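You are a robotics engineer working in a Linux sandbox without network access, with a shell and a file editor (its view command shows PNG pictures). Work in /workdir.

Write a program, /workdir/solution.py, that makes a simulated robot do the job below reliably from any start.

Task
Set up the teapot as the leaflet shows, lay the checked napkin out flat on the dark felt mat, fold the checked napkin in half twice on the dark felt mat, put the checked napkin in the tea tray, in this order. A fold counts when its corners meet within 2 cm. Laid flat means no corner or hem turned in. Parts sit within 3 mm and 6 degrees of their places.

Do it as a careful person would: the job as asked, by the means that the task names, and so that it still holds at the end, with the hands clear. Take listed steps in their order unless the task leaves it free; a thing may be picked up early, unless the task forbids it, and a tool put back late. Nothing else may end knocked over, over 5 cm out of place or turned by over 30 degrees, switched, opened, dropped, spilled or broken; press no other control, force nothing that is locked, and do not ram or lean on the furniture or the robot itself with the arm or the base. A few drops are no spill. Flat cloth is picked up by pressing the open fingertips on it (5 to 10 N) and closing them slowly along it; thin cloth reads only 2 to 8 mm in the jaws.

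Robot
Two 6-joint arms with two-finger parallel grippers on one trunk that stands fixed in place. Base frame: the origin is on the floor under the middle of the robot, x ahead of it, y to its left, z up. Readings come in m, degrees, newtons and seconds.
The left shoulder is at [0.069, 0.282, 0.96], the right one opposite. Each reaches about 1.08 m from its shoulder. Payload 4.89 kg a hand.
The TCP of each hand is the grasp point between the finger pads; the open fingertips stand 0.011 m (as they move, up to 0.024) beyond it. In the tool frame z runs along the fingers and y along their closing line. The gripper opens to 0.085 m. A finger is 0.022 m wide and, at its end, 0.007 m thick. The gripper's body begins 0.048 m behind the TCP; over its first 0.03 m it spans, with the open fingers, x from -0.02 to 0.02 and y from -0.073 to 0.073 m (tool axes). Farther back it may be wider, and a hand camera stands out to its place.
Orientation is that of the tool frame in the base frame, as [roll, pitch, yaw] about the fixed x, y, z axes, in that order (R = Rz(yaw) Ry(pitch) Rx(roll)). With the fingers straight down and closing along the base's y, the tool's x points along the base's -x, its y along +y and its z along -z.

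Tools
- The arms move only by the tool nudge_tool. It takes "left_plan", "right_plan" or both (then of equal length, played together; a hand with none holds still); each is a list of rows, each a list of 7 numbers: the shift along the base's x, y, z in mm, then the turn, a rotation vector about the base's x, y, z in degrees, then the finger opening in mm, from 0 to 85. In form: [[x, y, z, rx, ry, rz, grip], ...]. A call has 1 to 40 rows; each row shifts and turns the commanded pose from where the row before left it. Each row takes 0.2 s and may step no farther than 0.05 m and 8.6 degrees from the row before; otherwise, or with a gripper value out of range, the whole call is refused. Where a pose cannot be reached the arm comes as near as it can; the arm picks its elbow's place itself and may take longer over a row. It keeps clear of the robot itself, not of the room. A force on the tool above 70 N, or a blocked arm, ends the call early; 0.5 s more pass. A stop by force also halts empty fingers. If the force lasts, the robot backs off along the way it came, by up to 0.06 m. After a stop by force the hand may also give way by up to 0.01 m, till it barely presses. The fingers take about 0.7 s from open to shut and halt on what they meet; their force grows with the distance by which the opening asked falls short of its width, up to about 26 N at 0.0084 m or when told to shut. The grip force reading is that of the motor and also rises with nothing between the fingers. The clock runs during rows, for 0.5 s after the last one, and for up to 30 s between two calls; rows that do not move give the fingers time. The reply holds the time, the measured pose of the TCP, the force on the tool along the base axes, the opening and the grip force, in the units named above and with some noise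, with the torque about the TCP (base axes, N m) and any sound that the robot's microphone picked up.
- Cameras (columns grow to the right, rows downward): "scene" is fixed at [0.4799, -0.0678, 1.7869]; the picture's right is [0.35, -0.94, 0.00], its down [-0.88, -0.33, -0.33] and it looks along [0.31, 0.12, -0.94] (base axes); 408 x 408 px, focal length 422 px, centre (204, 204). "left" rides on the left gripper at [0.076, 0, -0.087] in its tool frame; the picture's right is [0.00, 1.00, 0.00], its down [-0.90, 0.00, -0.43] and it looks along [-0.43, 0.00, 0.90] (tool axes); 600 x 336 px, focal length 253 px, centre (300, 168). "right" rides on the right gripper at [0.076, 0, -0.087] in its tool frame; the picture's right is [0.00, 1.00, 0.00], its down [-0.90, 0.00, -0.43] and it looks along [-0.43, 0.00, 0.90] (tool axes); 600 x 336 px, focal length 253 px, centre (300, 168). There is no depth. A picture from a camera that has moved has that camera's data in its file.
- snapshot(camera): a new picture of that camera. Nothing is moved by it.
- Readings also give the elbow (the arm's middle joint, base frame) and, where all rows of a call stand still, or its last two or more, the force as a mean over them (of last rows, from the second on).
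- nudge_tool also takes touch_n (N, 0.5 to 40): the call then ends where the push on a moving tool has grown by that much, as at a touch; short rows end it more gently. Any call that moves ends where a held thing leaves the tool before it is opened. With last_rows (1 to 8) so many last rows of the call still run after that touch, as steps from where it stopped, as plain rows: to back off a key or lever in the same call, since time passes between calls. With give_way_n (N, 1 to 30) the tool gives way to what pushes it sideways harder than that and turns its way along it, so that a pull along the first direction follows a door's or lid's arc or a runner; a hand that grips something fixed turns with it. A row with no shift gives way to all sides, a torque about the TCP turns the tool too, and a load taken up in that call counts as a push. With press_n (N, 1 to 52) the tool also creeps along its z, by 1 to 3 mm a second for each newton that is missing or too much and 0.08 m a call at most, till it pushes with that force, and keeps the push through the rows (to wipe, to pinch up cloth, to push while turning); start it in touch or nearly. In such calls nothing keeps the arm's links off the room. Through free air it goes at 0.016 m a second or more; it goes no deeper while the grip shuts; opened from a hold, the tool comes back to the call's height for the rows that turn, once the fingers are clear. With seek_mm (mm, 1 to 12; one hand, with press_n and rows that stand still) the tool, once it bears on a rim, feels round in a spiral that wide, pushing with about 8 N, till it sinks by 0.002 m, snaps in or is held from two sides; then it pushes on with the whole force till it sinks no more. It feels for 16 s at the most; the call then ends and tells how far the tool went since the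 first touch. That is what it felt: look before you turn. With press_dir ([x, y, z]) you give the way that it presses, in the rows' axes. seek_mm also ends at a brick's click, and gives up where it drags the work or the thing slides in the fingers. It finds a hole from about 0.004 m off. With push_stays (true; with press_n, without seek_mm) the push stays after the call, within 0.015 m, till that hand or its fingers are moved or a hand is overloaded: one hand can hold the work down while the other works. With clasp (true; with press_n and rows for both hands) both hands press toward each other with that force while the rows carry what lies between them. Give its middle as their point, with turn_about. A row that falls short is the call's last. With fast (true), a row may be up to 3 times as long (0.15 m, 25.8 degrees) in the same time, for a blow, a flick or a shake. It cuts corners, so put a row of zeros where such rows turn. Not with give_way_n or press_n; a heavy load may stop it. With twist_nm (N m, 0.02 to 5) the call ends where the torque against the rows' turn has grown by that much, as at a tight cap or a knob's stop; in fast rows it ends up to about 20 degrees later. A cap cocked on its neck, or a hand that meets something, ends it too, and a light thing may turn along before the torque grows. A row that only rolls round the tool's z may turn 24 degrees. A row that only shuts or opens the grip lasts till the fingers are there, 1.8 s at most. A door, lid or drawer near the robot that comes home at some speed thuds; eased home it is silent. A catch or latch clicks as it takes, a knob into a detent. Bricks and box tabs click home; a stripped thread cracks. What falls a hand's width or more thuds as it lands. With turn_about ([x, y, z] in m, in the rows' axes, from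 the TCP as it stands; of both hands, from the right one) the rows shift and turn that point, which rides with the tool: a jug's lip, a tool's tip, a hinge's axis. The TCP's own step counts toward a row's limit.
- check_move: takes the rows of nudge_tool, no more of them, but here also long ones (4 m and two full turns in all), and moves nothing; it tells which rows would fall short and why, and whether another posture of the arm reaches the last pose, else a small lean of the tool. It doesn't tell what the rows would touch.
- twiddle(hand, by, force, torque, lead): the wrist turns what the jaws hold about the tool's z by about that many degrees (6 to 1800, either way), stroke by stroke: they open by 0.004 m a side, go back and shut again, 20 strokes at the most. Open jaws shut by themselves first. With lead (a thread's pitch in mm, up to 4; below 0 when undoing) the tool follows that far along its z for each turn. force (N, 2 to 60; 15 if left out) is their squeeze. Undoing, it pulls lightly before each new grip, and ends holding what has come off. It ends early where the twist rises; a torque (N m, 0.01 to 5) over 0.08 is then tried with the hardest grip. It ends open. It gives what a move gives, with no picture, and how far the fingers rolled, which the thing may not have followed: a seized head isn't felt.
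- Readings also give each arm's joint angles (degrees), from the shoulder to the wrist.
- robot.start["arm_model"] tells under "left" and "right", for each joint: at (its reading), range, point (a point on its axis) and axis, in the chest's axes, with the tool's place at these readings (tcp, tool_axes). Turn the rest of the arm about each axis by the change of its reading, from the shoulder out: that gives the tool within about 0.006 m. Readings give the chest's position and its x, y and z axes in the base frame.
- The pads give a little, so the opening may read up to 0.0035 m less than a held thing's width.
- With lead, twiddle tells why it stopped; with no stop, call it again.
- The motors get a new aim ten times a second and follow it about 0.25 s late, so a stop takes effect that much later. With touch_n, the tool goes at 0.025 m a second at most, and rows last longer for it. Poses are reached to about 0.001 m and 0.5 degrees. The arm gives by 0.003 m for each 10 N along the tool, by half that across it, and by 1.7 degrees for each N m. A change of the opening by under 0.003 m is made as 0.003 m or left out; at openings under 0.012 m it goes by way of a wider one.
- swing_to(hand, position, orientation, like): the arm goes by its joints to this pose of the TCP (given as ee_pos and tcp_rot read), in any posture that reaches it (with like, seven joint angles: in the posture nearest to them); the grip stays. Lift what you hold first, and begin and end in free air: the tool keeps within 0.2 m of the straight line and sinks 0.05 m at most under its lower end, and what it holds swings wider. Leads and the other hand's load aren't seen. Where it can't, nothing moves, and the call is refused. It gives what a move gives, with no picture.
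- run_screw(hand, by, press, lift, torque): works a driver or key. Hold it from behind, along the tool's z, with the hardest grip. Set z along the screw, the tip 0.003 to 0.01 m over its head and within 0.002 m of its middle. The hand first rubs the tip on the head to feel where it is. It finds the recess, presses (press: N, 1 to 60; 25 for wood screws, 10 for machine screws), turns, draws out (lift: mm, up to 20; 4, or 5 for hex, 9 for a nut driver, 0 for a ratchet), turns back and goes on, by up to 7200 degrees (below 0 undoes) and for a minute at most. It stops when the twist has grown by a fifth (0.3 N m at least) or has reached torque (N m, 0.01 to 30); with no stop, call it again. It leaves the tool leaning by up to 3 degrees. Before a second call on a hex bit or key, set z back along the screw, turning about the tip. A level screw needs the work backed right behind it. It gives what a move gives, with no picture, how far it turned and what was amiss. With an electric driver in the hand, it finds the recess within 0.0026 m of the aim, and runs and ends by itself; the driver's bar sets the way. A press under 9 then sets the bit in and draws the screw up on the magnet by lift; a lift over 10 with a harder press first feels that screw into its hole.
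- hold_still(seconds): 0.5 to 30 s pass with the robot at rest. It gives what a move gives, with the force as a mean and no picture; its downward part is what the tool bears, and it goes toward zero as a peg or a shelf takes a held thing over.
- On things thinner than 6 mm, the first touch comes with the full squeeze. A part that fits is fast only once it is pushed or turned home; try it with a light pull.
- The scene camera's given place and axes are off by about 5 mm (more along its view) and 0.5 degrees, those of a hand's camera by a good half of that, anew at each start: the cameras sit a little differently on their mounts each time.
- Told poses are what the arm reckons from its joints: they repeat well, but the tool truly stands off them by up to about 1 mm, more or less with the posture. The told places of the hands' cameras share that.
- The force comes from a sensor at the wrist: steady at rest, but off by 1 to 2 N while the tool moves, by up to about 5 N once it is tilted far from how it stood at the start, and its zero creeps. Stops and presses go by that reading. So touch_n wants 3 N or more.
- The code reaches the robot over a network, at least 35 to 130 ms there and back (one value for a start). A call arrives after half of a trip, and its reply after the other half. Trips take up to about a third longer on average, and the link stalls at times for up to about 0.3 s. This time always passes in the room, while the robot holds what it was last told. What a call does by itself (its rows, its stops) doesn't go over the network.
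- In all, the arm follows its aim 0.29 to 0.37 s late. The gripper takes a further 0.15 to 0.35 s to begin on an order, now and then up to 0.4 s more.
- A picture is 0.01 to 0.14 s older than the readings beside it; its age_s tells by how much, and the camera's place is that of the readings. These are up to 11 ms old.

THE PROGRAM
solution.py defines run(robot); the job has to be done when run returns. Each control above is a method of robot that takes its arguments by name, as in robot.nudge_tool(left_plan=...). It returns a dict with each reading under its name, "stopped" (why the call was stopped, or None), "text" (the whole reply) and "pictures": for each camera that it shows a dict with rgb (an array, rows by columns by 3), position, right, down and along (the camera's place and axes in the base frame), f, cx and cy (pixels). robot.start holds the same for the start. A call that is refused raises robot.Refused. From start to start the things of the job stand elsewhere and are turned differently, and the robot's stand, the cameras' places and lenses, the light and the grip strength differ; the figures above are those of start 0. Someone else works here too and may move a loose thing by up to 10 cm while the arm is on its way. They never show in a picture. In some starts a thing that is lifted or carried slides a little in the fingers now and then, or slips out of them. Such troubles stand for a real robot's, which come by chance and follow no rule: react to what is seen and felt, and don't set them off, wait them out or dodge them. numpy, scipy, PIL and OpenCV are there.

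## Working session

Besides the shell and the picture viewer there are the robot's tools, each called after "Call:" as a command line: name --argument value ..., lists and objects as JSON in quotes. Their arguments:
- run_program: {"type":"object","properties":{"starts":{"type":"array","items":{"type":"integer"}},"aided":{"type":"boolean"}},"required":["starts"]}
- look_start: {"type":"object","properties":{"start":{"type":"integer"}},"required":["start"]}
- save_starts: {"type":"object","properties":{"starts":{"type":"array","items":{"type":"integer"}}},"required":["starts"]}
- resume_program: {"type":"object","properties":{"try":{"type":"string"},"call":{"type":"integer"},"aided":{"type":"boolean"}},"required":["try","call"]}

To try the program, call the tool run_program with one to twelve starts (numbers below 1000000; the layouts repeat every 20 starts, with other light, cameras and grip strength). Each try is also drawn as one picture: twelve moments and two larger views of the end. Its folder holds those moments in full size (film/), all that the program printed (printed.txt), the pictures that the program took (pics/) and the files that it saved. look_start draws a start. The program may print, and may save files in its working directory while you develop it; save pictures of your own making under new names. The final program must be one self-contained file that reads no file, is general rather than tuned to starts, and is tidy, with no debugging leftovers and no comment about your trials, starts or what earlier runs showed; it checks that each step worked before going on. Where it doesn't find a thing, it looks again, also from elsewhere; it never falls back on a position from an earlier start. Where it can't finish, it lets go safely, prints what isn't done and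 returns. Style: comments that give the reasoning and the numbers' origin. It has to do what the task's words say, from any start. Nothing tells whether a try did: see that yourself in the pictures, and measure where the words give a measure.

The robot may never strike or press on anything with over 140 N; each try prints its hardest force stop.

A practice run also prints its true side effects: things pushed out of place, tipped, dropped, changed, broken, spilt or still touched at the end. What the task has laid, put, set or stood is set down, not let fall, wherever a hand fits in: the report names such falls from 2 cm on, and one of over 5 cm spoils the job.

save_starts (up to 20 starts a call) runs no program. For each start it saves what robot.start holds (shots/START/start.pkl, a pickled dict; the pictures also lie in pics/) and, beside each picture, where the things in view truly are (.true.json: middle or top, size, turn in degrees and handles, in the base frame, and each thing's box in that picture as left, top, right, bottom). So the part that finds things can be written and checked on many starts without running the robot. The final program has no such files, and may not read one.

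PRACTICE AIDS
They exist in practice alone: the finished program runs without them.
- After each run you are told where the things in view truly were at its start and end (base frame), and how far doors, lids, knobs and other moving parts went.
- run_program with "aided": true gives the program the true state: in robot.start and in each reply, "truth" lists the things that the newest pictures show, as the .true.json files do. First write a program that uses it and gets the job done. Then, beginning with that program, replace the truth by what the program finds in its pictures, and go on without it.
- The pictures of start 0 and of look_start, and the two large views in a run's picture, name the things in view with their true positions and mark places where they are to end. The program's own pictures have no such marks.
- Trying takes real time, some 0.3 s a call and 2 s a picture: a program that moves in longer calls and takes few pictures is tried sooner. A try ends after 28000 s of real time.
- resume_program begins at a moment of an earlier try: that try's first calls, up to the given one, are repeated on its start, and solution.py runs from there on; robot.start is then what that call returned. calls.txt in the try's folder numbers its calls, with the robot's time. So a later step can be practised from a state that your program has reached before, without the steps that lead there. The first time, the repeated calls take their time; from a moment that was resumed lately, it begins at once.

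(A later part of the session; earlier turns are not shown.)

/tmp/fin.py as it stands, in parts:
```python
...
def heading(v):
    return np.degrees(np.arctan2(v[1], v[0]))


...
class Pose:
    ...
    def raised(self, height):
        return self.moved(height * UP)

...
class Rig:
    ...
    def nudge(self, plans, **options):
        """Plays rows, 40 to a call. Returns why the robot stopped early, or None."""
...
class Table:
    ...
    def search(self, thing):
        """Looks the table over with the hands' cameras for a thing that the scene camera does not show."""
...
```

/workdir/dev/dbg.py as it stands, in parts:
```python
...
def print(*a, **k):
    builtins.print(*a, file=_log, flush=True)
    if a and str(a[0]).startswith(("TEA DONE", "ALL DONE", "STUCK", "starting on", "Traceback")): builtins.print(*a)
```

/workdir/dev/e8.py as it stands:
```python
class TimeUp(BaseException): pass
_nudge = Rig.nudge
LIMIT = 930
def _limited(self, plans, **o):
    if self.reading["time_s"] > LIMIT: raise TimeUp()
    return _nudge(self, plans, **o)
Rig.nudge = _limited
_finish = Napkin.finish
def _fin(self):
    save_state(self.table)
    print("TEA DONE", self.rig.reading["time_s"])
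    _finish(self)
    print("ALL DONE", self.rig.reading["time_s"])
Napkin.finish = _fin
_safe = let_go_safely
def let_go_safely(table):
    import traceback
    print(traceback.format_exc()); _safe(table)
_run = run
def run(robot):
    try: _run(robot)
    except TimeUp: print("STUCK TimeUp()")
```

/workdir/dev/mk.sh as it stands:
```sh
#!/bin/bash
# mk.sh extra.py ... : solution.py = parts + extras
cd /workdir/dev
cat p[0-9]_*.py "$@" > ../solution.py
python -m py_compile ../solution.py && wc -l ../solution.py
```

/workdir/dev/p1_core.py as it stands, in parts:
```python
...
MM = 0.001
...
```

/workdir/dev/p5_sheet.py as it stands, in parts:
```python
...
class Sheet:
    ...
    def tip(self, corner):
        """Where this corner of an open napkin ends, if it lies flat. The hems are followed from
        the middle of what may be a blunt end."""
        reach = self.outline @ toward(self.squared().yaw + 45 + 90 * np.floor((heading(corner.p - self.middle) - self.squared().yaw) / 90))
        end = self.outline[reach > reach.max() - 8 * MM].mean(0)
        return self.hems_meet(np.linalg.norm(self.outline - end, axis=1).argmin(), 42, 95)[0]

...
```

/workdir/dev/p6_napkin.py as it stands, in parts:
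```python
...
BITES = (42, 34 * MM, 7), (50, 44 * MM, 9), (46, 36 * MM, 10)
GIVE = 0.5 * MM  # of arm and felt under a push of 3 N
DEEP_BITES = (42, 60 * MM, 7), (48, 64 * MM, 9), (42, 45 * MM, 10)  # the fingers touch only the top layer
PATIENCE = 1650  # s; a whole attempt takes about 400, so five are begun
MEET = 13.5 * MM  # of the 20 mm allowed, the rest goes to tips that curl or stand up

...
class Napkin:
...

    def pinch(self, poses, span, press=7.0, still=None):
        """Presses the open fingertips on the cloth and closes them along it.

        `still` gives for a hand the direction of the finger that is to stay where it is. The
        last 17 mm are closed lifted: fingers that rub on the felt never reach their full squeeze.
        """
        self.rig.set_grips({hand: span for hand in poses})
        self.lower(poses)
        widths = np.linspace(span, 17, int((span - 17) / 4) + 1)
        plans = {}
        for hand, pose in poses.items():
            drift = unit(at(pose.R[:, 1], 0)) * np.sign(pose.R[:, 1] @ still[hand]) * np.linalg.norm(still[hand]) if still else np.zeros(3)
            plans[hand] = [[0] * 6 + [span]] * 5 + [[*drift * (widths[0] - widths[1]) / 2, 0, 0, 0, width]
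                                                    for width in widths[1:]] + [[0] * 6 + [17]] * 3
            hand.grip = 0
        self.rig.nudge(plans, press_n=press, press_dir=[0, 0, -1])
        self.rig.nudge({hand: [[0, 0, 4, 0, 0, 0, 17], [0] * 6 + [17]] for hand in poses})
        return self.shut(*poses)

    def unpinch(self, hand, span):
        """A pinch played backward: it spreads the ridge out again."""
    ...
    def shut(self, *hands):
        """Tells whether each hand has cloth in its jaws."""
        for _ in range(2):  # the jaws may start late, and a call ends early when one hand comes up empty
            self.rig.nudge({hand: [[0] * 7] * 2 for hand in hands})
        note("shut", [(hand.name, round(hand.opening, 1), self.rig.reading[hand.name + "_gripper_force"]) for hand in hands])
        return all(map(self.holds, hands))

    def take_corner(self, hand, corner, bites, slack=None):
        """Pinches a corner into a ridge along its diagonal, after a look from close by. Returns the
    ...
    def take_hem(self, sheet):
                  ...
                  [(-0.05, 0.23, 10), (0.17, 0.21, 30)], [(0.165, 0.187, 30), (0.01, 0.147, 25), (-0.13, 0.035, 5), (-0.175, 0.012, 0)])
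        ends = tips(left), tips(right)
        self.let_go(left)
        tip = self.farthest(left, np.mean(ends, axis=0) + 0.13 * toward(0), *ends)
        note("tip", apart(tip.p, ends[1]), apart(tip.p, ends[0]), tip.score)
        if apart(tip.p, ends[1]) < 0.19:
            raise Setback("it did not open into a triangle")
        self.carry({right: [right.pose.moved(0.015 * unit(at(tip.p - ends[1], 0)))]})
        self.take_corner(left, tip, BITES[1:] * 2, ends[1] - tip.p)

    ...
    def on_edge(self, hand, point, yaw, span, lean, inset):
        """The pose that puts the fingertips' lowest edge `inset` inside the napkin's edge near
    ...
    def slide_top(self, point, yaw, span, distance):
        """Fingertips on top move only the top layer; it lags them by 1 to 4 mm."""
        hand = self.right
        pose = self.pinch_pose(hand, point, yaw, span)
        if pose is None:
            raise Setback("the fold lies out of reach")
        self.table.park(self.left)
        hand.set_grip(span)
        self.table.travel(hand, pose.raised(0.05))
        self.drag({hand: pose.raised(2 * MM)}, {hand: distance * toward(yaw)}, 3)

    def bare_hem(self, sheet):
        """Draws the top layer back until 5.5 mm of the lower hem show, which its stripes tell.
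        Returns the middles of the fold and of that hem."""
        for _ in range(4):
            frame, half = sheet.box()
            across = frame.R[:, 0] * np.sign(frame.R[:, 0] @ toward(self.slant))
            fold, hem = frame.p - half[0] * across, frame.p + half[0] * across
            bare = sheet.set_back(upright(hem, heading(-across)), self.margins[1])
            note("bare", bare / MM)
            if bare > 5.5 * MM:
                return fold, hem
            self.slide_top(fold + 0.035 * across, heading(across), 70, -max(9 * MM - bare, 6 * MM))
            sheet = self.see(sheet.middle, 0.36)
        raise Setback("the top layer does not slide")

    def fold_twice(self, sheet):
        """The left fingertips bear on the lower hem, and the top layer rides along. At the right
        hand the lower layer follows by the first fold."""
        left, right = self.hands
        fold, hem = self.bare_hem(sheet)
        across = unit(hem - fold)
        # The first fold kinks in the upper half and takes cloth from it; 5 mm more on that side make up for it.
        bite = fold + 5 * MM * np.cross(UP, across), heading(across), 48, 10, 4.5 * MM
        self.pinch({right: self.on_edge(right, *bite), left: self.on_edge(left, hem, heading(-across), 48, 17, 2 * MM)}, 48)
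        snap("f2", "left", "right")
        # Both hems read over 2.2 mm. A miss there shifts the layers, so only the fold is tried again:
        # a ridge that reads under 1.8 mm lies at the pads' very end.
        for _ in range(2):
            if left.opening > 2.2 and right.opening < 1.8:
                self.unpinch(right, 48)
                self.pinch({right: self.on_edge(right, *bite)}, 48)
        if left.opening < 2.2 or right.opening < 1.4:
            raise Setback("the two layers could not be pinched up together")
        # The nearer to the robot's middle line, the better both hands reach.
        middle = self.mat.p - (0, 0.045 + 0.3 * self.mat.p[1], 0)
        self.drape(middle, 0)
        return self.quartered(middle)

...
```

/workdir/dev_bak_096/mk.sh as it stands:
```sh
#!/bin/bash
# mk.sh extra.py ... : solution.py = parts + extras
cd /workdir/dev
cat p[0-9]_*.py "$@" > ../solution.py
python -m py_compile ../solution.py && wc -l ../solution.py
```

View /workdir/v/a.png

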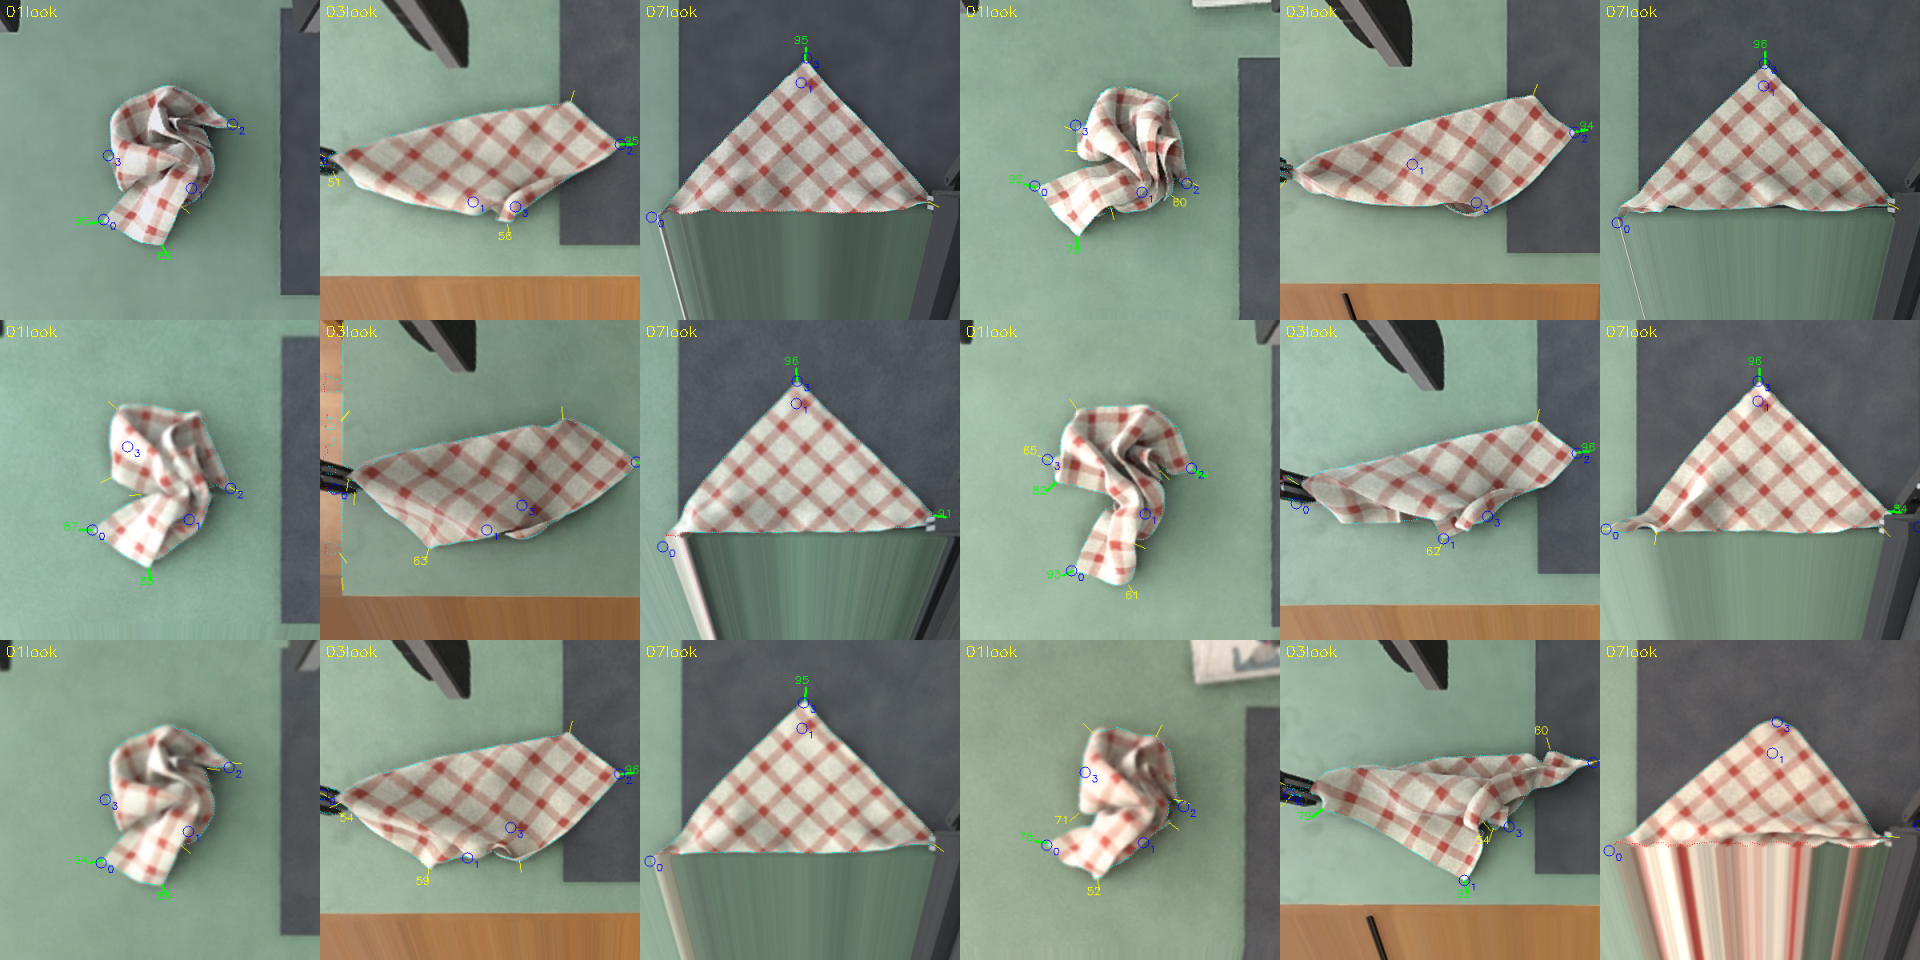

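```bash
cd /workdir/dev; cat > f21.py <<'E'
import glob,re,ast,numpy as np
for d in sorted(glob.glob('/workdir/runs/082_*')+glob.glob('/workdir/runs/096_*')+glob.glob('/workdir/runs/097_*')):
    L=open(d+'/log.txt').read().split('\n'); st=0
    for i,l in enumerate(L):
        m=re.match(r'(\d+)(\w+) t ([\d.]+) .*?K (\[\[.*?\]\])',l)
        if m: K=np.array(ast.literal_eval(m[4]),float)
        if l.startswith('margins'):
            order=[int(np.argmax(K[:,:2]@v)) for v in ((-1,1),(-1,-1),(1,1),(1,-1))]; st=1; z=(K[order,2]-744).astype(int).tolist(); mg=re.findall(r'\d+\.',l)
        if st==1 and l.startswith('folded?'): st=2
        elif st==2 and m and m[2]=='drape':
            T=np.array(ast.literal_eval(re.search(r'tips (\[\[.*?\]\])',l)[1]),float); h=(K[order]-T[0]).astype(int); st=3
        elif st==3 and l.startswith('folded?'):
            k=K[order]; st=0
            if np.linalg.norm(K[:,None]-K,axis=2).max()<40: print(d[-12:-9],d[-3:],order[1],'z',str(z).replace(' ',''),'hang nl,nr,fl,fr',str(h.tolist()).replace(' ',''),'laid nr-nl',(k[1]-k[0]).astype(int).tolist(),'zfr',int(k[3,2]-744))
E
python f21.py; for r in 091_start102 095_start110; do ls /workdir/runs/$r | head -20 | tr '\n' ' '; head -c 600 /workdir/runs/$r/printed.txt; head -3 /workdir/runs/$r/calls.txt | cut -c1-200; done
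```

```text
082 100 1 z [3,2,0,1] hang nl,nr,fl,fr [[-2,8,-124],[7,-4,-117],[-1,0,-120],[37,-2,-110]] laid nr-nl [-3, -2, 1] zfr 10
082 101 1 z [11,1,0,2] hang nl,nr,fl,fr [[18,5,-121],[17,2,-122],[-5,6,-120],[27,10,-113]] laid nr-nl [2, -4, 0] zfr 7
082 103 1 z [3,2,4,3] hang nl,nr,fl,fr [[5,8,-127],[5,-10,-124],[0,-3,-123],[28,-12,-115]] laid nr-nl [1, -13, -1] zfr 10
082 104 1 z [0,7,8,2] hang nl,nr,fl,fr [[6,11,-127],[16,-8,-118],[-7,6,-114],[35,-5,-109]] laid nr-nl [-2, -17, 2] zfr 6
082 105 2 z [1,0,0,14] hang nl,nr,fl,fr [[1,7,-128],[22,-6,-126],[-5,4,-124],[31,-10,-115]] laid nr-nl [1, -2, 3] zfr 21
082 107 1 z [0,0,17,0] hang nl,nr,fl,fr [[9,10,-126],[13,7,-124],[-13,2,-118],[29,13,-113]] laid nr-nl [1, -1, 1] zfr 2
082 108 1 z [0,1,11,3] hang nl,nr,fl,fr [[-3,11,-126],[13,-1,-123],[-17,4,-114],[26,2,-112]] laid nr-nl [-1, -8, 1] zfr 8
082 109 3 z [2,0,2,3] hang nl,nr,fl,fr [[-3,7,-121],[45,4,-110],[-9,2,-112],[38,-16,-106]] laid nr-nl [-1, 2, 1] zfr 5
082 111 1 z [0,9,3,2] hang nl,nr,fl,fr [[4,9,-127],[7,3,-115],[-9,8,-118],[38,12,-111]] laid nr-nl [-4, 0, 1] zfr 8
096 114 1 z [3,2,0,0] hang nl,nr,fl,fr [[2,12,-127],[3,-2,-125],[1,11,-120],[29,6,-115]] laid nr-nl [1, -7, 0] zfr 5
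096 115 1 z [4,17,0,7] hang nl,nr,fl,fr [[2,2,-124],[5,-3,-118],[-7,-9,-121],[40,7,-108]] laid nr-nl [1, 6, 0] zfr 11
096 116 3 z [0,16,0,0] hang nl,nr,fl,fr [[-7,12,-124],[8,6,-119],[-7,8,-120],[22,14,-112]] laid nr-nl [1, -1, 0] zfr 6
096 117 1 z [5,10,2,3] hang nl,nr,fl,fr [[11,5,-125],[4,-5,-110],[-1,3,-118],[28,11,-111]] laid nr-nl [-19, -14, 0] zfr 8
096 118 1 z [10,9,6,1] hang nl,nr,fl,fr [[3,10,-126],[1,4,-120],[-12,12,-105],[29,-1,-122]] laid nr-nl [0, -2, 1] zfr 8
096 119 1 z [3,6,9,3] hang nl,nr,fl,fr [[-3,-17,-124],[11,3,-123],[-17,-24,-117],[34,2,-115]] laid nr-nl [5, 21, 0] zfr 6
096 122 3 z [4,0,0,4] hang nl,nr,fl,fr [[8,8,-123],[33,-3,-116],[1,-4,-115],[38,1,-106]] laid nr-nl [-2, -9, 5] zfr 15
096 124 1 z [0,10,8,2] hang nl,nr,fl,fr [[4,10,-125],[6,2,-120],[-1,7,-120],[31,10,-115]] laid nr-nl [2, -5, 1] zfr 10
096 126 3 z [4,0,2,4] hang nl,nr,fl,fr [[-3,7,-129],[7,-16,-124],[-11,2,-120],[29,-6,-114]] laid nr-nl [-1, -13, 7] zfr 8
096 129 3 z [0,0,0,0] hang nl,nr,fl,fr [[4,13,-125],[29,4,-123],[1,0,-120],[33,10,-109]] laid nr-nl [1, -4, 4] zfr 5
097 200 1 z [3,2,0,0] hang nl,nr,fl,fr [[-11,11,-125],[20,-12,-124],[-4,12,-104],[39,1,-98]] laid nr-nl [-2, -13, 1] zfr 3
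097 204 1 z [1,9,8,3] hang nl,nr,fl,fr [[-2,-4,-124],[22,-10,-116],[-8,-7,-116],[54,-5,-100]] laid nr-nl [-1, 2, 0] zfr 6
097 207 1 z [0,9,5,2] hang nl,nr,fl,fr [[-5,16,-127],[14,8,-119],[-15,3,-117],[38,4,-113]] laid nr-nl [-3, -3, 1] zfr 9
097 209 3 z [0,0,1,0] hang nl,nr,fl,fr [[1,8,-125],[31,7,-118],[-2,13,-104],[28,14,-108]] laid nr-nl [-1, -1, 2] zfr 2
097 211 1 z [0,10,5,4] hang nl,nr,fl,fr [[1,12,-126],[4,-2,-119],[-10,10,-114],[30,4,-109]] laid nr-nl [-17, -18, 2] zfr 10
097 215 1 z [4,2,0,0] hang nl,nr,fl,fr [[-6,10,-122],[-4,-12,-111],[-9,9,-114],[30,3,-100]] laid nr-nl [-3, -9, 1] zfr 3
097 218 1 z [3,15,13,1] hang nl,nr,fl,fr [[3,8,-124],[3,2,-122],[-19,-3,-121],[21,11,-111]] laid nr-nl [3, -1, 0] zfr 5
01look.pkl 01look.png 02close.pkl 02close.png 03close.pkl 03close.png 04_tlow.png 05_tstall.png 06_tlift.png 07_tshut.png 08drape.png 09look.pkl 09look.png calls.txt film film.png log.txt pics printed.txt solution.py 1 2.5 s nudge_tool
2 2.6 s snapshot
3 6.5 s nudge_tool
01look.pkl 01look.png 02close.pkl 02close.png 03look.pkl 03look.png 04close.pkl 04close.png 05hang.png 06hang.png 07look.pkl 07look.png 08close.pkl 08close.png 09close.pkl 09close.png 10close.pkl 10close.png 11close.pkl 11close.png 1 2.3 s nudge_tool
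2 2.3 s snapshot
3 6.4 s nudge_tool
```

```bash
cd /workdir/runs; for r in 082_start110 092_start110 093_start110 094_start110 095_start110 096_start112; do echo "== $r"; grep -n -A1 "self.hang(0" $r/solution.py | cut -c1-200; done; for r in 082 092 093 094 095; do echo "== $r"; grep -E "^[0-9]+(hang|look)|^flat|^shut|^start" ${r}_start110/log.txt | sed 's/ open [0-9.]*//; s/ top [0-9.]*//; s/, /,/g; s/ near.*//; s/ tips .*//; s/ t [0-9.]*//' | sed -n '5,14p' | cut -c1-120; done; tail -25 095_start110/solution.py
```

```text
== 082_start110
1833:        self.hang(0, min(apart(tail.p, head) + 0.02, np.sqrt(2) * NAPKIN - inset - 0.012) - other, 0.02,
1834-                  [(-0.05, 0.23, 10), (0.17, 0.21, 30)], [(0.165, 0.187, 30), (0.01, 0.147, 25), (-0.13, 0.035, 5), (-0.175, 0.012, 0)])
== 092_start110
1859:        self.hang(0, min(apart(tail.p, head) + 0.02, np.sqrt(2) * NAPKIN - inset - 0.012) - other, 0.02,
1860-                  [(-0.05, 0.23, 10), (0.17, 0.21, 30)], [(0.165, 0.187, 30), (0.01, 0.147, 25), (-0.13, 0.035, 5), (-0.175, 0.012, 0)])
== 093_start110
1859:        self.hang(0, min(apart(tail.p, head) + 0.02, np.sqrt(2) * NAPKIN - inset - 0.012) - other, 0.02,
1860-                  [(-0.05, 0.23, 10), (0.17, 0.21, 30)], [(0.165, 0.187, 30), (0.01, 0.147, 25), (-0.13, 0.035, 5), (-0.175, 0.012, 0)])
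== 094_start110
1859:        self.hang(0, min(apart(tail.p, head) + 0.02, np.sqrt(2) * NAPKIN - inset - 0.012) - other, 0.02,
1860-                  [(-0.05, 0.23, 10), (0.17, 0.21, 30)], [(0.165, 0.187, 30), (0.01, 0.147, 25), (-0.13, 0.035, 5), (-0.175, 0.012, 0)])
== 095_start110
1853:        self.hang(0, min(apart(tail.p, head) + 0.02, np.sqrt(2) * NAPKIN - inset - 0.012) - other, 0.02,
1854-                  [(-0.05, 0.23, 10), (0.17, 0.21, 30)], [(0.165, 0.187, 30), (0.01, 0.147, 25), (-0.13, 0.035, 5), (-0.175, 0.012, 0)])
== 096_start112
1860:        self.hang(0, min(apart(tail.p, head) + 0.02, np.sqrt(2) * NAPKIN - inset - 0.012) - other, 0.02,
1861-                  [(-0.05, 0.23, 10), (0.17, 0.21, 30)], [(0.165, 0.187, 30), (0.01, 0.147, 25), (-0.13, 0.035, 5), (-0.175, 0.012, 0)])
== 082
05hang K [[1000,178,956],[965,1,779],[990,-198,961],[983,-19,823]]
06hang K [[662,175,760],[833,-5,744],[650,-198,767],[782,-19,744]]
07look K [[651,176,745],[833,-6,744],[650,-198,768],[781,-19,744]]
shut [('left',2.4,11.1)]
09hang K [[590,143,850],[577,-118,797],[568,-153,1066],[573,59,1029]]
10hang K [[764,156,744],[701,-113,747],[961,-153,773],[945,54,744]]
11look K [[763,155,744],[701,-113,748],[969,-154,757],[945,53,744]]
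flat? 0.807 0.012 False [97,96,61,0] [1,3,3,0] 0
flat? 0.807 0.012 False [97,96,61,0] [1,3,3,0] 0
12look K [[677,138,744],[655,-139,747],[932,-159,749],[917,70,744]]
== 092
flat? 0.811 0.029 True [97,96,55,68] [2,0,0,3] 0
07look K [[730,140,744],[692,-134,747],[931,-189,748],[916,41,745]]
flat? 0.883 0.021 True [96,96,0,82] [0,0,0,0] 0
== 093
== 094
07look K [[807,145,744],[743,-70,747],[981,-111,749],[956,86,744]]
flat? 0.634 0.025 True [90,96,0,90] [0,2,69,20] 0
== 095
05hang K [[989,-197,965],[1015,-5,770],[1015,166,952],[1002,-25,803]]
06hang K [[651,-195,769],[832,-17,749],[668,166,745],[803,-37,744]]
07look K [[651,-196,769],[832,-17,750],[646,181,750],[803,-37,744]]
shut [('left',6.0,3.0)]
shut [('left',2.8,6.3)]
shut [('left',4.0,5.9)]
shut [('left',2.0,31.3)]
12hang K [[562,-134,1066],[592,72,1066],[622,119,839],[582,-142,835]]
13hang K [[959,-134,775],[983,69,759],[747,142,746],[717,-128,744]]
14look K [[945,-160,744],[984,65,749],[747,142,746],[717,-128,744]]
        cv2.imwrite(name + ".png", im)
        t = truth_of(r).get("checked napkin")
        if t and "own_corners" in t and cam == (cams or ("scene",))[0]:
            print(name, "t", rig.reading["time_s"], "open", t["lies_open"], "K", (np.array(t["own_corners"]) * 1000).round().astype(int).tolist(), "tips", [(tips(h) * 1000).round().astype(int).tolist() for h in rig.hands], "w", [round(h.opening, 1) for h in rig.hands])
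import builtins, sys
_log = open("log.txt", "w") if __name__ != "lib" and "lib" not in sys.modules else sys.stdout
def print(*a, **k):
    builtins.print(*a, file=_log, flush=True)
    if a and str(a[0]).startswith(("TEA DONE", "ALL DONE", "STUCK", "starting on", "Traceback")): builtins.print(*a)
def begin(robot, run):
    table = load_state(robot, "/workdir/runs/%s/state.pkl" % run); rig = table.rig
    for h in rig.hands: h.grip = min(85, round(h.opening)) if h.opening > 6 else 0
    _RIG[:] = [None, rig]
    return table, rig, rig.left, rig.right, Napkin(table)
def K(rig):
    return np.array(truth_of(rig.robot.snapshot(camera="scene"))["checked napkin"]["own_corners"])
def run(robot):
    import traceback
    try:
        table, rig, L, R, n = begin(robot, "082_start110")
        table.level[L], table.level[R] = 0.74236, 0.74404
        n.stubborn = True
        n.flatten()
    except Exception:
        print(traceback.format_exc())
```

```bash
cd /workdir/dev; rm -rf ../dev_bak_097; mkdir ../dev_bak_097; cp p[0-9]_*.py head.txt ../dev_bak_097/; python - <<'E'
s=open('p6_napkin.py').read()
def rep(a,b):
    global s
    assert s.count(a)==1,a
    s=s.replace(a,b)
rep('''    def pinch(self, poses, span, press=7.0, still=None):
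        """Presses the open fingertips on the cloth and closes them along it.

        `still` gives for a hand the direction of the finger that is to stay where it is. The
        last 17 mm are closed lifted: fingers that rub on the felt never reach their full squeeze.
        """''','''    def pinch(self, poses, span, press=7.0, still=None, shifts=None):
        """Presses the open fingertips on the cloth and closes them along it.

        `still` gives for a hand the direction of the finger that is to stay where it is. The
        last 17 mm are closed lifted: fingers that rub on the felt never reach their full squeeze.
        Before that, `shifts` moves a hand along the ridge that it has raised.
        """''')
rep('''        self.rig.nudge({hand: [[0, 0, 4, 0, 0, 0, 17], [0] * 6 + [17]] for hand in poses})
''','''        self.rig.nudge({hand: [[0, 0, 4, 0, 0, 0, 17], [0] * 6 + [17]] for hand in poses})
        if shifts:
            self.rig.nudge({hand: [[*shift / MM / 2, 0, 0, 0, 17]] * 2 for hand, shift in shifts.items()})
''')
rep('''        self.pinch({right: self.on_edge(right, *bite), left: self.on_edge(left, hem, heading(-across), 48, 17, 2 * MM)}, 48)
''','''        # The lower hem rises at the very border of the left pads, so they move out over it before they shut.
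        self.pinch({right: self.on_edge(right, *bite), left: self.on_edge(left, hem, heading(-across), 48, 17, 2 * MM)}, 48,
                   shifts={left: 5 * MM * across})
''')
rep('''"""Draws the top layer back until 5.5 mm of the lower hem show''','''"""Draws the top layer back until 4.5 mm of the lower hem show''')
rep("if bare > 5.5 * MM:","if bare > 4.5 * MM:")
rep("-max(9 * MM - bare, 6 * MM))","bare - 11.5 * MM)")
rep("it lags them by 1 to 4 mm.","it lags them by about 5 mm.")
rep("self.take_corner(left, tip, BITES[1:] * 2, ends[1] - tip.p)","self.take_corner(left, tip, TIP_BITES, ends[1] - tip.p)")
rep('''DEEP_BITES = (42, 60 * MM, 7), (48, 64 * MM, 9), (42, 45 * MM, 10)  # the fingers touch only the top layer
''','''DEEP_BITES = (42, 60 * MM, 7), (48, 64 * MM, 9), (42, 45 * MM, 10)  # the fingers touch only the top layer
TIP_BITES = (50, 58 * MM, 8), (50, 52 * MM, 9), (50, 44 * MM, 9), (46, 36 * MM, 10)  # clear of a curled tip underneath
''')
open('p6_napkin.py','w').write(s)
E
./mk.sh dbg.py e8.py
```

```text
2307 ../solution.py
```

Call:
run_program --starts '[220,221,223,224,227,231,233,234,235,236,237,238]' --aided true

```text
start 220: the program ran to its end; ended at 935 s after 466 calls; force stops 0; side effects: wj napkin is still touched; picture: runs/098_start220/film.png
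truly, at the start (base frame, m): tealight glass middle [0.765, -0.06, 0.749], turned -12.0 degrees; tealight middle [0.672, -0.007, 0.751], turned 19.0 degrees; warmer cross middle [0.703, 0.22, 0.75], turned 25.0 degrees; teapot middle [0.952, 0.131, 0.781], turned -160.0 degrees; tea infuser middle [0.86, -0.037, 0.773], turned 97.0 degrees; teapot lid middle [0.784, 0.054, 0.759], turned -47.0 degrees; checked napkin middle [0.793, 0.402, 0.757], its own corners [[0.72, 0.49, 0.741], [0.764, 0.375, 0.743], [0.844, 0.32, 0.784], [0.82, 0.459, 0.741]], 30% lying open; dark felt mat top [0.828, 0.07, 0.743], turned 180.0 degrees; tea tray top [0.843, -0.26, 0.746], turned 180.0 degrees
truly, at the end (base frame, m): tealight glass middle [0.97, -0.261, 0.758], turned -29.0 degrees; warmer cross middle [0.97, -0.261, 0.789], turned 0.0 degrees; teapot middle [0.971, -0.259, 0.834], turned -90.0 degrees; tea infuser middle [0.97, -0.261, 0.852], turned 84.0 degrees; teapot lid middle [0.971, -0.261, 0.891], turned -70.0 degrees; checked napkin middle [0.801, 0.095, 0.748], its own corners [[0.769, 0.229, 0.744], [0.935, 0.046, 0.744], [0.924, 0.087, 0.758], [0.755, 0.23, 0.744]], 48% lying open; dark felt mat top [0.828, 0.07, 0.743], turned 180.0 degrees; tea tray top [0.843, -0.26, 0.746], turned 180.0 degrees; tea set leaflet middle [1.182, 0.039, 0.873], turned -92.0 degrees; tea tray middle [0.843, -0.26, 0.752], turned -90.0 degrees; tea warmer middle [0.971, -0.26, 0.768], turned -90.0 degrees
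TEA DONE 449.6
starting on the napkin again: the two layers could not be pinched up together
starting on the napkin again: the napkin slipped
STUCK TimeUp()

start 221: the program ran to its end; ended at 384 s after 198 calls; force stops 0; side effects: none; picture: runs/098_start221/film.png
truly, at the start (base frame, m): tealight glass middle [0.716, -0.19, 0.749], turned 104.0 degrees; tealight middle [0.701, -0.1, 0.751], turned 128.0 degrees; warmer cross middle [0.724, 0.044, 0.75], turned -48.0 degrees; teapot middle [0.907, 0.044, 0.781], turned 112.0 degrees; tea infuser middle [0.791, -0.19, 0.773], turned -86.0 degrees; teapot lid middle [0.853, -0.113, 0.759], turned 176.0 degrees; checked napkin middle [0.797, 0.299, 0.758], its own corners [[0.742, 0.395, 0.757], [0.775, 0.283, 0.741], [0.828, 0.185, 0.741], [0.843, 0.395, 0.741]], 33% lying open; dark felt mat top [0.828, -0.03, 0.743], turned 180.0 degrees; tea tray top [0.843, -0.36, 0.746], turned 180.0 degrees; tea tray middle [0.843, -0.36, 0.752], turned -90.0 degrees; tea warmer middle [0.971, -0.36, 0.768], turned -90.0 degrees
truly, at the end (base frame, m): tealight glass middle [0.97, -0.36, 0.758], turned 79.0 degrees; tealight middle [0.97, -0.361, 0.764], turned 105.0 degrees; warmer cross middle [0.97, -0.361, 0.789], turned -90.0 degrees; teapot middle [0.877, -0.16, 0.792], turned 65.0 degrees; tea infuser middle [0.791, -0.19, 0.773], turned -86.0 degrees; teapot lid middle [0.853, -0.113, 0.759], turned 176.0 degrees; checked napkin middle [0.797, 0.299, 0.758], its own corners [[0.742, 0.395, 0.757], [0.775, 0.283, 0.741], [0.828, 0.185, 0.741], [0.843, 0.395, 0.741]], 33% lying open; dark felt mat top [0.828, -0.03, 0.743], turned 180.0 degrees; tea tray top [0.843, -0.362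, 0.746], turned -180.0 degrees
Traceback (most recent call last):
  File "solution.py", line 2180, in run
    TeaSet(table).set_up()
    ~~~~~~~~~~~~~~~~~~~~^^
  File "solution.py", line 1017, in set_up
    if self.move(*self.approach(thing)):
                  ~~~~~~~~~~~~~^^^^^^^
  File "solution.py", line 1160, in approach
    self.table.search(thing)
    ~~~~~~~~~~~~~~~~~^^^^^^^
  File "solution.py", line 876, in search
    raise Stuck(f"the {thing.name} is not to be found")
<run_path>.Stuck: the teapot is not to be found

start 223: the program ran to its end; ended at 777 s after 396 calls; force stops 0; side effects: none; picture: runs/098_start223/film.png
truly, at the start (base frame, m): tealight glass middle [0.712, -0.075, 0.749], turned 95.0 degrees; tealight middle [0.748, -0.198, 0.751], turned -11.0 degrees; warmer cross middle [0.742, 0.103, 0.75], turned -165.0 degrees; teapot middle [0.949, -0.011, 0.781], turned 2.0 degrees; tea infuser middle [0.919, -0.175, 0.773], turned 117.0 degrees; teapot lid middle [0.811, -0.122, 0.759], turned -95.0 degrees; checked napkin middle [0.782, 0.302, 0.757], its own corners [[0.75, 0.406, 0.741], [0.749, 0.27, 0.743], [0.795, 0.205, 0.741], [0.832, 0.363, 0.741]], 30% lying open; dark felt mat top [0.828, -0.03, 0.743], turned 180.0 degrees; tea tray top [0.843, -0.36, 0.746], turned 180.0 degrees; tea tray middle [0.843, -0.36, 0.752], turned -90.0 degrees; tea warmer middle [0.971, -0.36, 0.768], turned -90.0 degrees
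truly, at the end (base frame, m): tealight glass middle [0.97, -0.36, 0.758], turned 75.0 degrees; tealight middle [0.97, -0.36, 0.764], turned -99.0 degrees; warmer cross middle [0.97, -0.36, 0.789], turned -180.0 degrees; teapot middle [0.968, -0.36, 0.834], turned -90.0 degrees; tea infuser middle [0.968, -0.361, 0.852], turned 109.0 degrees; teapot lid middle [0.969, -0.361, 0.891], turned -113.0 degrees; checked napkin middle [0.769, -0.351, 0.749], its own corners [[0.698, -0.292, 0.747], [0.694, -0.296, 0.747], [0.693, -0.299, 0.756], [0.706, -0.292, 0.747]], 27% lying open; dark felt mat top [0.828, -0.03, 0.743], turned 180.0 degrees; tea tray top [0.843, -0.36, 0.746], turned 180.0 degrees
TEA DONE 336.0
ALL DONE 773.2

start 224: the program ran to its end; ended at 934 s after 443 calls; force stops 0; side effects: none; picture: runs/098_start224/film.png
truly, at the start (base frame, m): tealight glass middle [0.646, -0.201, 0.749], turned -111.0 degrees; tealight middle [0.833, -0.253, 0.751], turned -98.0 degrees; warmer cross middle [0.73, -0.063, 0.75], turned -102.0 degrees; teapot middle [0.942, -0.09, 0.781], turned 131.0 degrees; tea infuser middle [0.747, -0.221, 0.773], turned 59.0 degrees; teapot lid middle [0.948, -0.255, 0.759], turned 104.0 degrees; checked napkin middle [0.815, 0.193, 0.757], its own corners [[0.764, 0.285, 0.743], [0.777, 0.164, 0.743], [0.816, 0.112, 0.743], [0.869, 0.241, 0.741]], 30% lying open; dark felt mat top [0.828, -0.13, 0.743], turned 180.0 degrees; tea tray top [0.843, -0.46, 0.746], turned 180.0 degrees; tea tray middle [0.843, -0.46, 0.752], turned -90.0 degrees
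truly, at the end (base frame, m): tealight glass middle [0.97, -0.46, 0.758], turned -135.0 degrees; tealight middle [0.969, -0.46, 0.764], turned -112.0 degrees; warmer cross middle [0.97, -0.461, 0.789], turned -90.0 degrees; teapot middle [0.97, -0.459, 0.834], turned -90.0 degrees; tea infuser middle [0.971, -0.461, 0.852], turned 42.0 degrees; teapot lid middle [0.971, -0.461, 0.891], turned 92.0 degrees; checked napkin middle [0.807, -0.111, 0.744], its own corners [[0.676, 0.035, 0.744], [0.668, -0.239, 0.754], [0.942, -0.252, 0.744], [0.946, 0.019, 0.752]], 99% lying open; dark felt mat top [0.828, -0.13, 0.743], turned 180.0 degrees; tea tray top [0.843, -0.46, 0.746], turned 180.0 degrees; tea set leaflet middle [1.185, -0.189, 0.873], turned -88.0 degrees
TEA DONE 317.2
starting on the napkin again: it does not come out flat
STUCK TimeUp()

start 227: the program ran to its end; ended at 931 s after 458 calls; force stops 0; side effects: wj napkin is still touched; picture: runs/098_start227/film.png
truly, at the start (base frame, m): tealight glass middle [0.668, -0.081, 0.749], turned 130.0 degrees; tealight middle [1.001, -0.109, 0.751], turned 118.0 degrees; warmer cross middle [0.752, 0.076, 0.75], turned 114.0 degrees; teapot middle [0.948, 0.077, 0.781], turned -155.0 degrees; tea infuser middle [0.911, -0.114, 0.773], turned -136.0 degrees; teapot lid middle [0.789, -0.079, 0.759], turned 61.0 degrees; checked napkin middle [0.816, 0.335, 0.758], its own corners [[0.718, 0.397, 0.741], [0.789, 0.305, 0.743], [0.846, 0.247, 0.741], [0.857, 0.427, 0.741]], 32% lying open; dark felt mat top [0.828, -0.03, 0.743], turned 180.0 degrees; tea tray top [0.843, -0.36, 0.746], turned 180.0 degrees
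truly, at the end (base frame, m): warmer cross middle [0.97, -0.36, 0.789], turned 90.0 degrees; teapot middle [0.97, -0.36, 0.834], turned -90.0 degrees; tea infuser middle [0.969, -0.361, 0.852], turned -152.0 degrees; teapot lid middle [0.969, -0.362, 0.891], turned 40.0 degrees; checked napkin middle [0.809, -0.031, 0.744], its own corners [[0.67, -0.167, 0.744], [0.935, -0.164, 0.759], [0.953, 0.099, 0.749], [0.678, 0.111, 0.745]], 99% lying open; dark felt mat top [0.828, -0.03, 0.743], turned 180.0 degrees; tea tray top [0.843, -0.36, 0.746], turned 180.0 degrees; tea tray middle [0.843, -0.36, 0.752], turned -90.0 degrees; tea warmer middle [0.971, -0.36, 0.768], turned -90.0 degrees
TEA DONE 353.9
starting on the napkin again: the two layers could not be pinched up together
STUCK TimeUp()

start 231: the program ran to its end; ended at 931 s after 458 calls; force stops 0; side effects: none; picture: runs/098_start231/film.png
truly, at the start (base frame, m): tealight glass middle [0.765, -0.11, 0.749], turned 86.0 degrees; tealight middle [0.715, -0.172, 0.751], turned 4.0 degrees; warmer cross middle [0.753, 0.022, 0.75], turned 163.0 degrees; teapot middle [0.908, 0.012, 0.781], turned -90.0 degrees; tea infuser middle [0.878, -0.174, 0.773], turned 168.0 degrees; teapot lid middle [1.004, -0.019, 0.759], turned 92.0 degrees; checked napkin middle [0.811, 0.293, 0.758], its own corners [[0.741, 0.373, 0.741], [0.78, 0.262, 0.743], [0.853, 0.218, 0.77], [0.821, 0.366, 0.741]], 28% lying open; dark felt mat top [0.828, -0.03, 0.743], turned -180.0 degrees; tea tray top [0.843, -0.36, 0.746], turned -180.0 degrees; tea tray middle [0.843, -0.36, 0.752], turned -90.0 degrees
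truly, at the end (base frame, m): tealight glass middle [0.97, -0.36, 0.758], turned 30.0 degrees; tealight middle [0.97, -0.36, 0.764], turned -13.0 degrees; warmer cross middle [0.969, -0.361, 0.789], turned 90.0 degrees; teapot middle [0.97, -0.359, 0.834], turned -89.0 degrees; tea infuser middle [0.97, -0.361, 0.852], turned 156.0 degrees; teapot lid middle [0.971, -0.361, 0.891], turned 73.0 degrees; checked napkin middle [0.812, -0.036, 0.746], its own corners [[0.961, 0.08, 0.744], [0.685, 0.108, 0.744], [0.683, -0.103, 0.744], [0.909, -0.159, 0.76]], 85% lying open; dark felt mat top [0.828, -0.03, 0.743], turned -180.0 degrees; tea tray top [0.843, -0.36, 0.746], turned 180.0 degrees
TEA DONE 341.4
starting on the napkin again: it does not come out flat
starting on the napkin again: it does not come out flat
STUCK TimeUp()

start 233: the program ran to its end; ended at 932 s after 473 calls; force stops 0; side effects: wj napkin is still touched; picture: runs/098_start233/film.png
truly, at the start (base frame, m): tealight glass middle [0.715, -0.113, 0.749], turned 80.0 degrees; tealight middle [0.657, -0.196, 0.751], turned 58.0 degrees; warmer cross middle [0.716, 0.099, 0.75], turned -143.0 degrees; teapot middle [0.931, 0.011, 0.781], turned 115.0 degrees; tea infuser middle [0.927, -0.154, 0.773], turned 3.0 degrees; teapot lid middle [0.842, -0.15, 0.759], turned 177.0 degrees; checked napkin middle [0.847, 0.278, 0.756], its own corners [[0.785, 0.392, 0.741], [0.798, 0.27, 0.743], [0.857, 0.138, 0.745], [0.923, 0.351, 0.741]], 38% lying open; dark felt mat top [0.828, -0.03, 0.743], turned 180.0 degrees; tea tray top [0.843, -0.36, 0.746], turned 180.0 degrees; tea tray middle [0.843, -0.36, 0.752], turned -90.0 degrees; tea warmer middle [0.971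, -0.36, 0.768], turned -90.0 degrees
truly, at the end (base frame, m): warmer cross middle [0.97, -0.361, 0.789], turned 180.0 degrees; teapot middle [0.97, -0.359, 0.834], turned -90.0 degrees; tea infuser middle [0.97, -0.361, 0.852], turned -10.0 degrees; teapot lid middle [0.971, -0.361, 0.891], turned 161.0 degrees; checked napkin middle [0.752, -0.001, 0.759], its own corners [[0.779, 0.055, 0.757], [0.763, -0.02, 0.754], [0.802, -0.005, 0.745], [0.759, 0.075, 0.761]], 24% lying open; dark felt mat top [0.828, -0.03, 0.743], turned 180.0 degrees; tea tray top [0.843, -0.36, 0.746], turned 180.0 degrees; tea tray middle [0.843, -0.36, 0.752], turned -90.0 degrees; tea set leaflet middle [1.168, -0.067, 0.873], turned -93.0 degrees; tea warmer middle [0.971, -0.36, 0.768], turned -90.0 degrees
TEA DONE 462.6
starting on the napkin again: the two layers could not be pinched up together
starting on the napkin again: the napkin slipped
STUCK TimeUp()

start 234: the program ran to its end; ended at 935 s after 484 calls; force stops 0; side effects: none; picture: runs/098_start234/film.png
truly, at the start (base frame, m): tealight glass middle [0.713, -0.223, 0.749], turned 45.0 degrees; tealight middle [0.983, -0.206, 0.751], turned -133.0 degrees; warmer cross middle [0.757, -0.084, 0.75], turned -16.0 degrees; teapot middle [0.962, -0.059, 0.781], turned -4.0 degrees; tea infuser middle [0.891, -0.208, 0.773], turned 111.0 degrees; teapot lid middle [0.87, 0.064, 0.759], turned -111.0 degrees; checked napkin middle [0.844, 0.24, 0.755], its own corners [[0.798, 0.345, 0.741], [0.814, 0.223, 0.741], [0.883, 0.107, 0.741], [0.896, 0.313, 0.741]], 36% lying open; dark felt mat top [0.828, -0.08, 0.743], turned 180.0 degrees; tea tray top [0.843, -0.41, 0.746], turned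 180.0 degrees; tea tray middle [0.843, -0.41, 0.752], turned -90.0 degrees
truly, at the end (base frame, m): warmer cross middle [0.97, -0.41, 0.789], turned 0.0 degrees; teapot middle [0.97, -0.409, 0.834], turned -90.0 degrees; tea infuser middle [0.97, -0.41, 0.852], turned 97.0 degrees; teapot lid middle [0.97, -0.41, 0.891], turned -142.0 degrees; checked napkin middle [0.857, -0.069, 0.75], its own corners [[0.975, -0.202, 0.75], [0.951, 0.053, 0.76], [0.749, 0.076, 0.744], [0.758, -0.167, 0.759]], 77% lying open; dark felt mat top [0.828, -0.08, 0.743], turned 180.0 degrees; tea tray top [0.843, -0.41, 0.746], turned 180.0 degrees; tea tray middle [0.843, -0.41, 0.752], turned -90.0 degrees; tea warmer middle [0.971, -0.41, 0.768], turned -90.0 degrees; tea set leaflet middle [1.181, -0.088, 0.873], turned -90.0 degrees
TEA DONE 301.4
starting on the napkin again: the folded napkin could not be taken up with its corners together
STUCK TimeUp()

start 235: the program ran to its end; ended at 931 s after 462 calls; force stops 0; side effects: wj napkin is still touched; picture: runs/098_start235/film.png
truly, at the start (base frame, m): tealight glass middle [0.823, 0.168, 0.749], turned 99.0 degrees; tealight middle [0.924, -0.092, 0.751], turned -139.0 degrees; warmer cross middle [0.67, 0.049, 0.75], turned -171.0 degrees; teapot middle [0.916, 0.046, 0.781], turned 89.0 degrees; tea infuser middle [0.794, 0.083, 0.773], turned 12.0 degrees; teapot lid middle [0.716, -0.102, 0.759], turned -150.0 degrees; checked napkin middle [0.833, 0.335, 0.758], its own corners [[0.843, 0.445, 0.741], [0.804, 0.326, 0.743], [0.809, 0.24, 0.741], [0.897, 0.381, 0.741]], 30% lying open; dark felt mat top [0.828, 0.02, 0.743], turned 180.0 degrees; tea tray top [0.843,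 -0.31, 0.746], turned 180.0 degrees
truly, at the end (base frame, m): tealight glass middle [0.971, -0.31, 0.758], turned 54.0 degrees; tealight middle [0.97, -0.311, 0.764], turned 162.0 degrees; warmer cross middle [0.97, -0.311, 0.789], turned -180.0 degrees; teapot middle [0.97, -0.309, 0.834], turned -89.0 degrees; tea infuser middle [0.971, -0.311, 0.852], turned -16.0 degrees; teapot lid middle [0.972, -0.311, 0.891], turned -169.0 degrees; checked napkin middle [0.807, 0.011, 0.746], its own corners [[0.669, -0.092, 0.744], [0.9, -0.128, 0.744], [0.958, 0.133, 0.748], [0.684, 0.151, 0.744]], 89% lying open; dark felt mat top [0.828, 0.02, 0.743], turned 180.0 degrees; tea tray top [0.843, -0.31, 0.746], turned 180.0 degrees; tea tray middle [0.843, -0.31, 0.752], turned -90.0 degrees; tea warmer middle [0.971, -0.31, 0.768], turned -90.0 degrees; tea set leaflet middle [1.155, 0.098, 0.873], turned -89.0 degrees
TEA DONE 344.9
starting on the napkin again: the two layers could not be pinched up together
STUCK TimeUp()

start 236: the program ran to its end; ended at 931 s after 462 calls; force stops 0; side effects: none; picture: runs/098_start236/film.png
truly, at the start (base frame, m): tealight glass middle [0.917, -0.122, 0.749], turned 145.0 degrees; tealight middle [0.687, -0.081, 0.751], turned 84.0 degrees; warmer cross middle [0.784, 0.048, 0.75], turned 143.0 degrees; teapot middle [0.973, 0.07, 0.781], turned -123.0 degrees; tea infuser middle [0.686, -0.163, 0.773], turned -25.0 degrees; teapot lid middle [0.788, -0.095, 0.759], turned -117.0 degrees; checked napkin middle [0.897, 0.302, 0.761], its own corners [[0.834, 0.384, 0.764], [0.878, 0.276, 0.743], [0.935, 0.21, 0.741], [0.908, 0.385, 0.741]], 27% lying open; dark felt mat top [0.828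, -0.03, 0.743], turned 180.0 degrees; tea tray top [0.843, -0.36, 0.746], turned 180.0 degrees
truly, at the end (base frame, m): tealight glass middle [0.97, -0.36, 0.758], turned 131.0 degrees; tealight middle [0.969, -0.36, 0.764], turned 36.0 degrees; warmer cross middle [0.971, -0.36, 0.789], turned 90.0 degrees; teapot middle [0.97, -0.36, 0.834], turned -90.0 degrees; tea infuser middle [0.97, -0.361, 0.852], turned -41.0 degrees; teapot lid middle [0.971, -0.361, 0.891], turned -138.0 degrees; checked napkin middle [0.89, 0.023, 0.75], its own corners [[0.975, 0.092, 0.744], [0.972, -0.095, 0.747], [0.992, 0.087, 0.753], [0.754, 0.139, 0.747]], 43% lying open; dark felt mat top [0.828, -0.03, 0.743], turned 180.0 degrees; tea tray top [0.843, -0.36, 0.746], turned 180.0 degrees
TEA DONE 365.1
starting on the napkin again: a corner could not be pinched up
starting on the napkin again: it did not open into a triangle
starting on the napkin again: it does not come out flat
starting on the napkin again: it does not come out flat
STUCK TimeUp()

start 237: the program ran to its end; ended at 924 s after 462 calls; force stops 0; side effects: none; picture: runs/098_start237/film.png
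truly, at the start (base frame, m): tealight glass middle [0.716, -0.044, 0.749], turned 76.0 degrees; tealight middle [0.789, -0.03, 0.751], turned -80.0 degrees; warmer cross middle [0.759, 0.074, 0.75], turned -85.0 degrees; teapot middle [0.935, 0.087, 0.781], turned 85.0 degrees; tea infuser middle [0.893, -0.076, 0.773], turned 134.0 degrees; teapot lid middle [0.799, -0.114, 0.759], turned 10.0 degrees; checked napkin middle [0.867, 0.291, 0.757], its own corners [[0.846, 0.403, 0.741], [0.838, 0.269, 0.741], [0.849, 0.213, 0.741], [0.922, 0.352, 0.741]], 29% lying open; dark felt mat top [0.828, -0.03, 0.743], turned 180.0 degrees; tea tray top [0.843, -0.36, 0.746], turned 180.0 degrees; tea tray middle [0.843, -0.36, 0.752], turned -90.0 degrees; tea warmer middle [0.971, -0.36, 0.768], turned -90.0 degrees
truly, at the end (base frame, m): tealight glass middle [0.971, -0.361, 0.758], turned 49.0 degrees; tealight middle [0.97, -0.361, 0.764], turned -149.0 degrees; warmer cross middle [0.97, -0.361, 0.789], turned -90.0 degrees; teapot middle [0.97, -0.359, 0.834], turned -90.0 degrees; tea infuser middle [0.969, -0.361, 0.852], turned 115.0 degrees; teapot lid middle [0.969, -0.361, 0.891], turned -9.0 degrees; checked napkin middle [0.773, -0.351, 0.749], its own corners [[0.701, -0.29, 0.747], [0.702, -0.29, 0.748], [0.705, -0.291, 0.756], [0.708, -0.291, 0.747]], 27% lying open; dark felt mat top [0.828, -0.03, 0.743], turned 180.0 degrees; tea tray top [0.843, -0.36, 0.746], turned 180.0 degrees
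TEA DONE 352.4
starting on the napkin again: a corner could not be pinched up
starting on the napkin again: a corner could not be pinched up
ALL DONE 920.6

start 238: the program ran to its end; ended at 930 s after 466 calls; force stops 0; side effects: wj napkin is still touched; picture: runs/098_start238/film.png
truly, at the start (base frame, m): tealight glass middle [0.673, -0.158, 0.749], turned -154.0 degrees; tealight middle [0.649, -0.066, 0.751], turned 100.0 degrees; warmer cross middle [0.75, 0.013, 0.75], turned 177.0 degrees; teapot middle [0.907, 0.058, 0.781], turned -93.0 degrees; tea infuser middle [0.892, -0.144, 0.773], turned -95.0 degrees; teapot lid middle [0.801, -0.107, 0.759], turned 4.0 degrees; checked napkin middle [0.878, 0.301, 0.761], its own corners [[0.836, 0.397, 0.741], [0.838, 0.275, 0.743], [0.878, 0.229, 0.763], [0.928, 0.349, 0.741]], 26% lying open; dark felt mat top [0.828, -0.03, 0.743], turned -180.0 degrees; tea tray top [0.843, -0.36, 0.746], turned -180.0 degrees; tea tray middle [0.843, -0.36, 0.752], turned -90.0 degrees
truly, at the end (base frame, m): teapot middle [0.97, -0.358, 0.834], turned -90.0 degrees; teapot lid middle [0.969, -0.358, 0.891], turned -15.0 degrees; checked napkin middle [0.746, 0.247, 0.751], its own corners [[0.747, 0.187, 0.742], [0.747, 0.103, 0.769], [0.749, 0.172, 0.741], [0.748, 0.409, 0.741]], 47% lying open; dark felt mat top [0.828, -0.03, 0.743], turned -180.0 degrees; tea tray top [0.843, -0.36, 0.746], turned -180.0 degrees; tea set leaflet middle [1.156, 0.014, 0.873], turned -83.0 degrees
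TEA DONE 305.7
starting on the napkin again: the top layer does not slide
starting on the napkin again: it does not come out flat
STUCK TimeUp()
```

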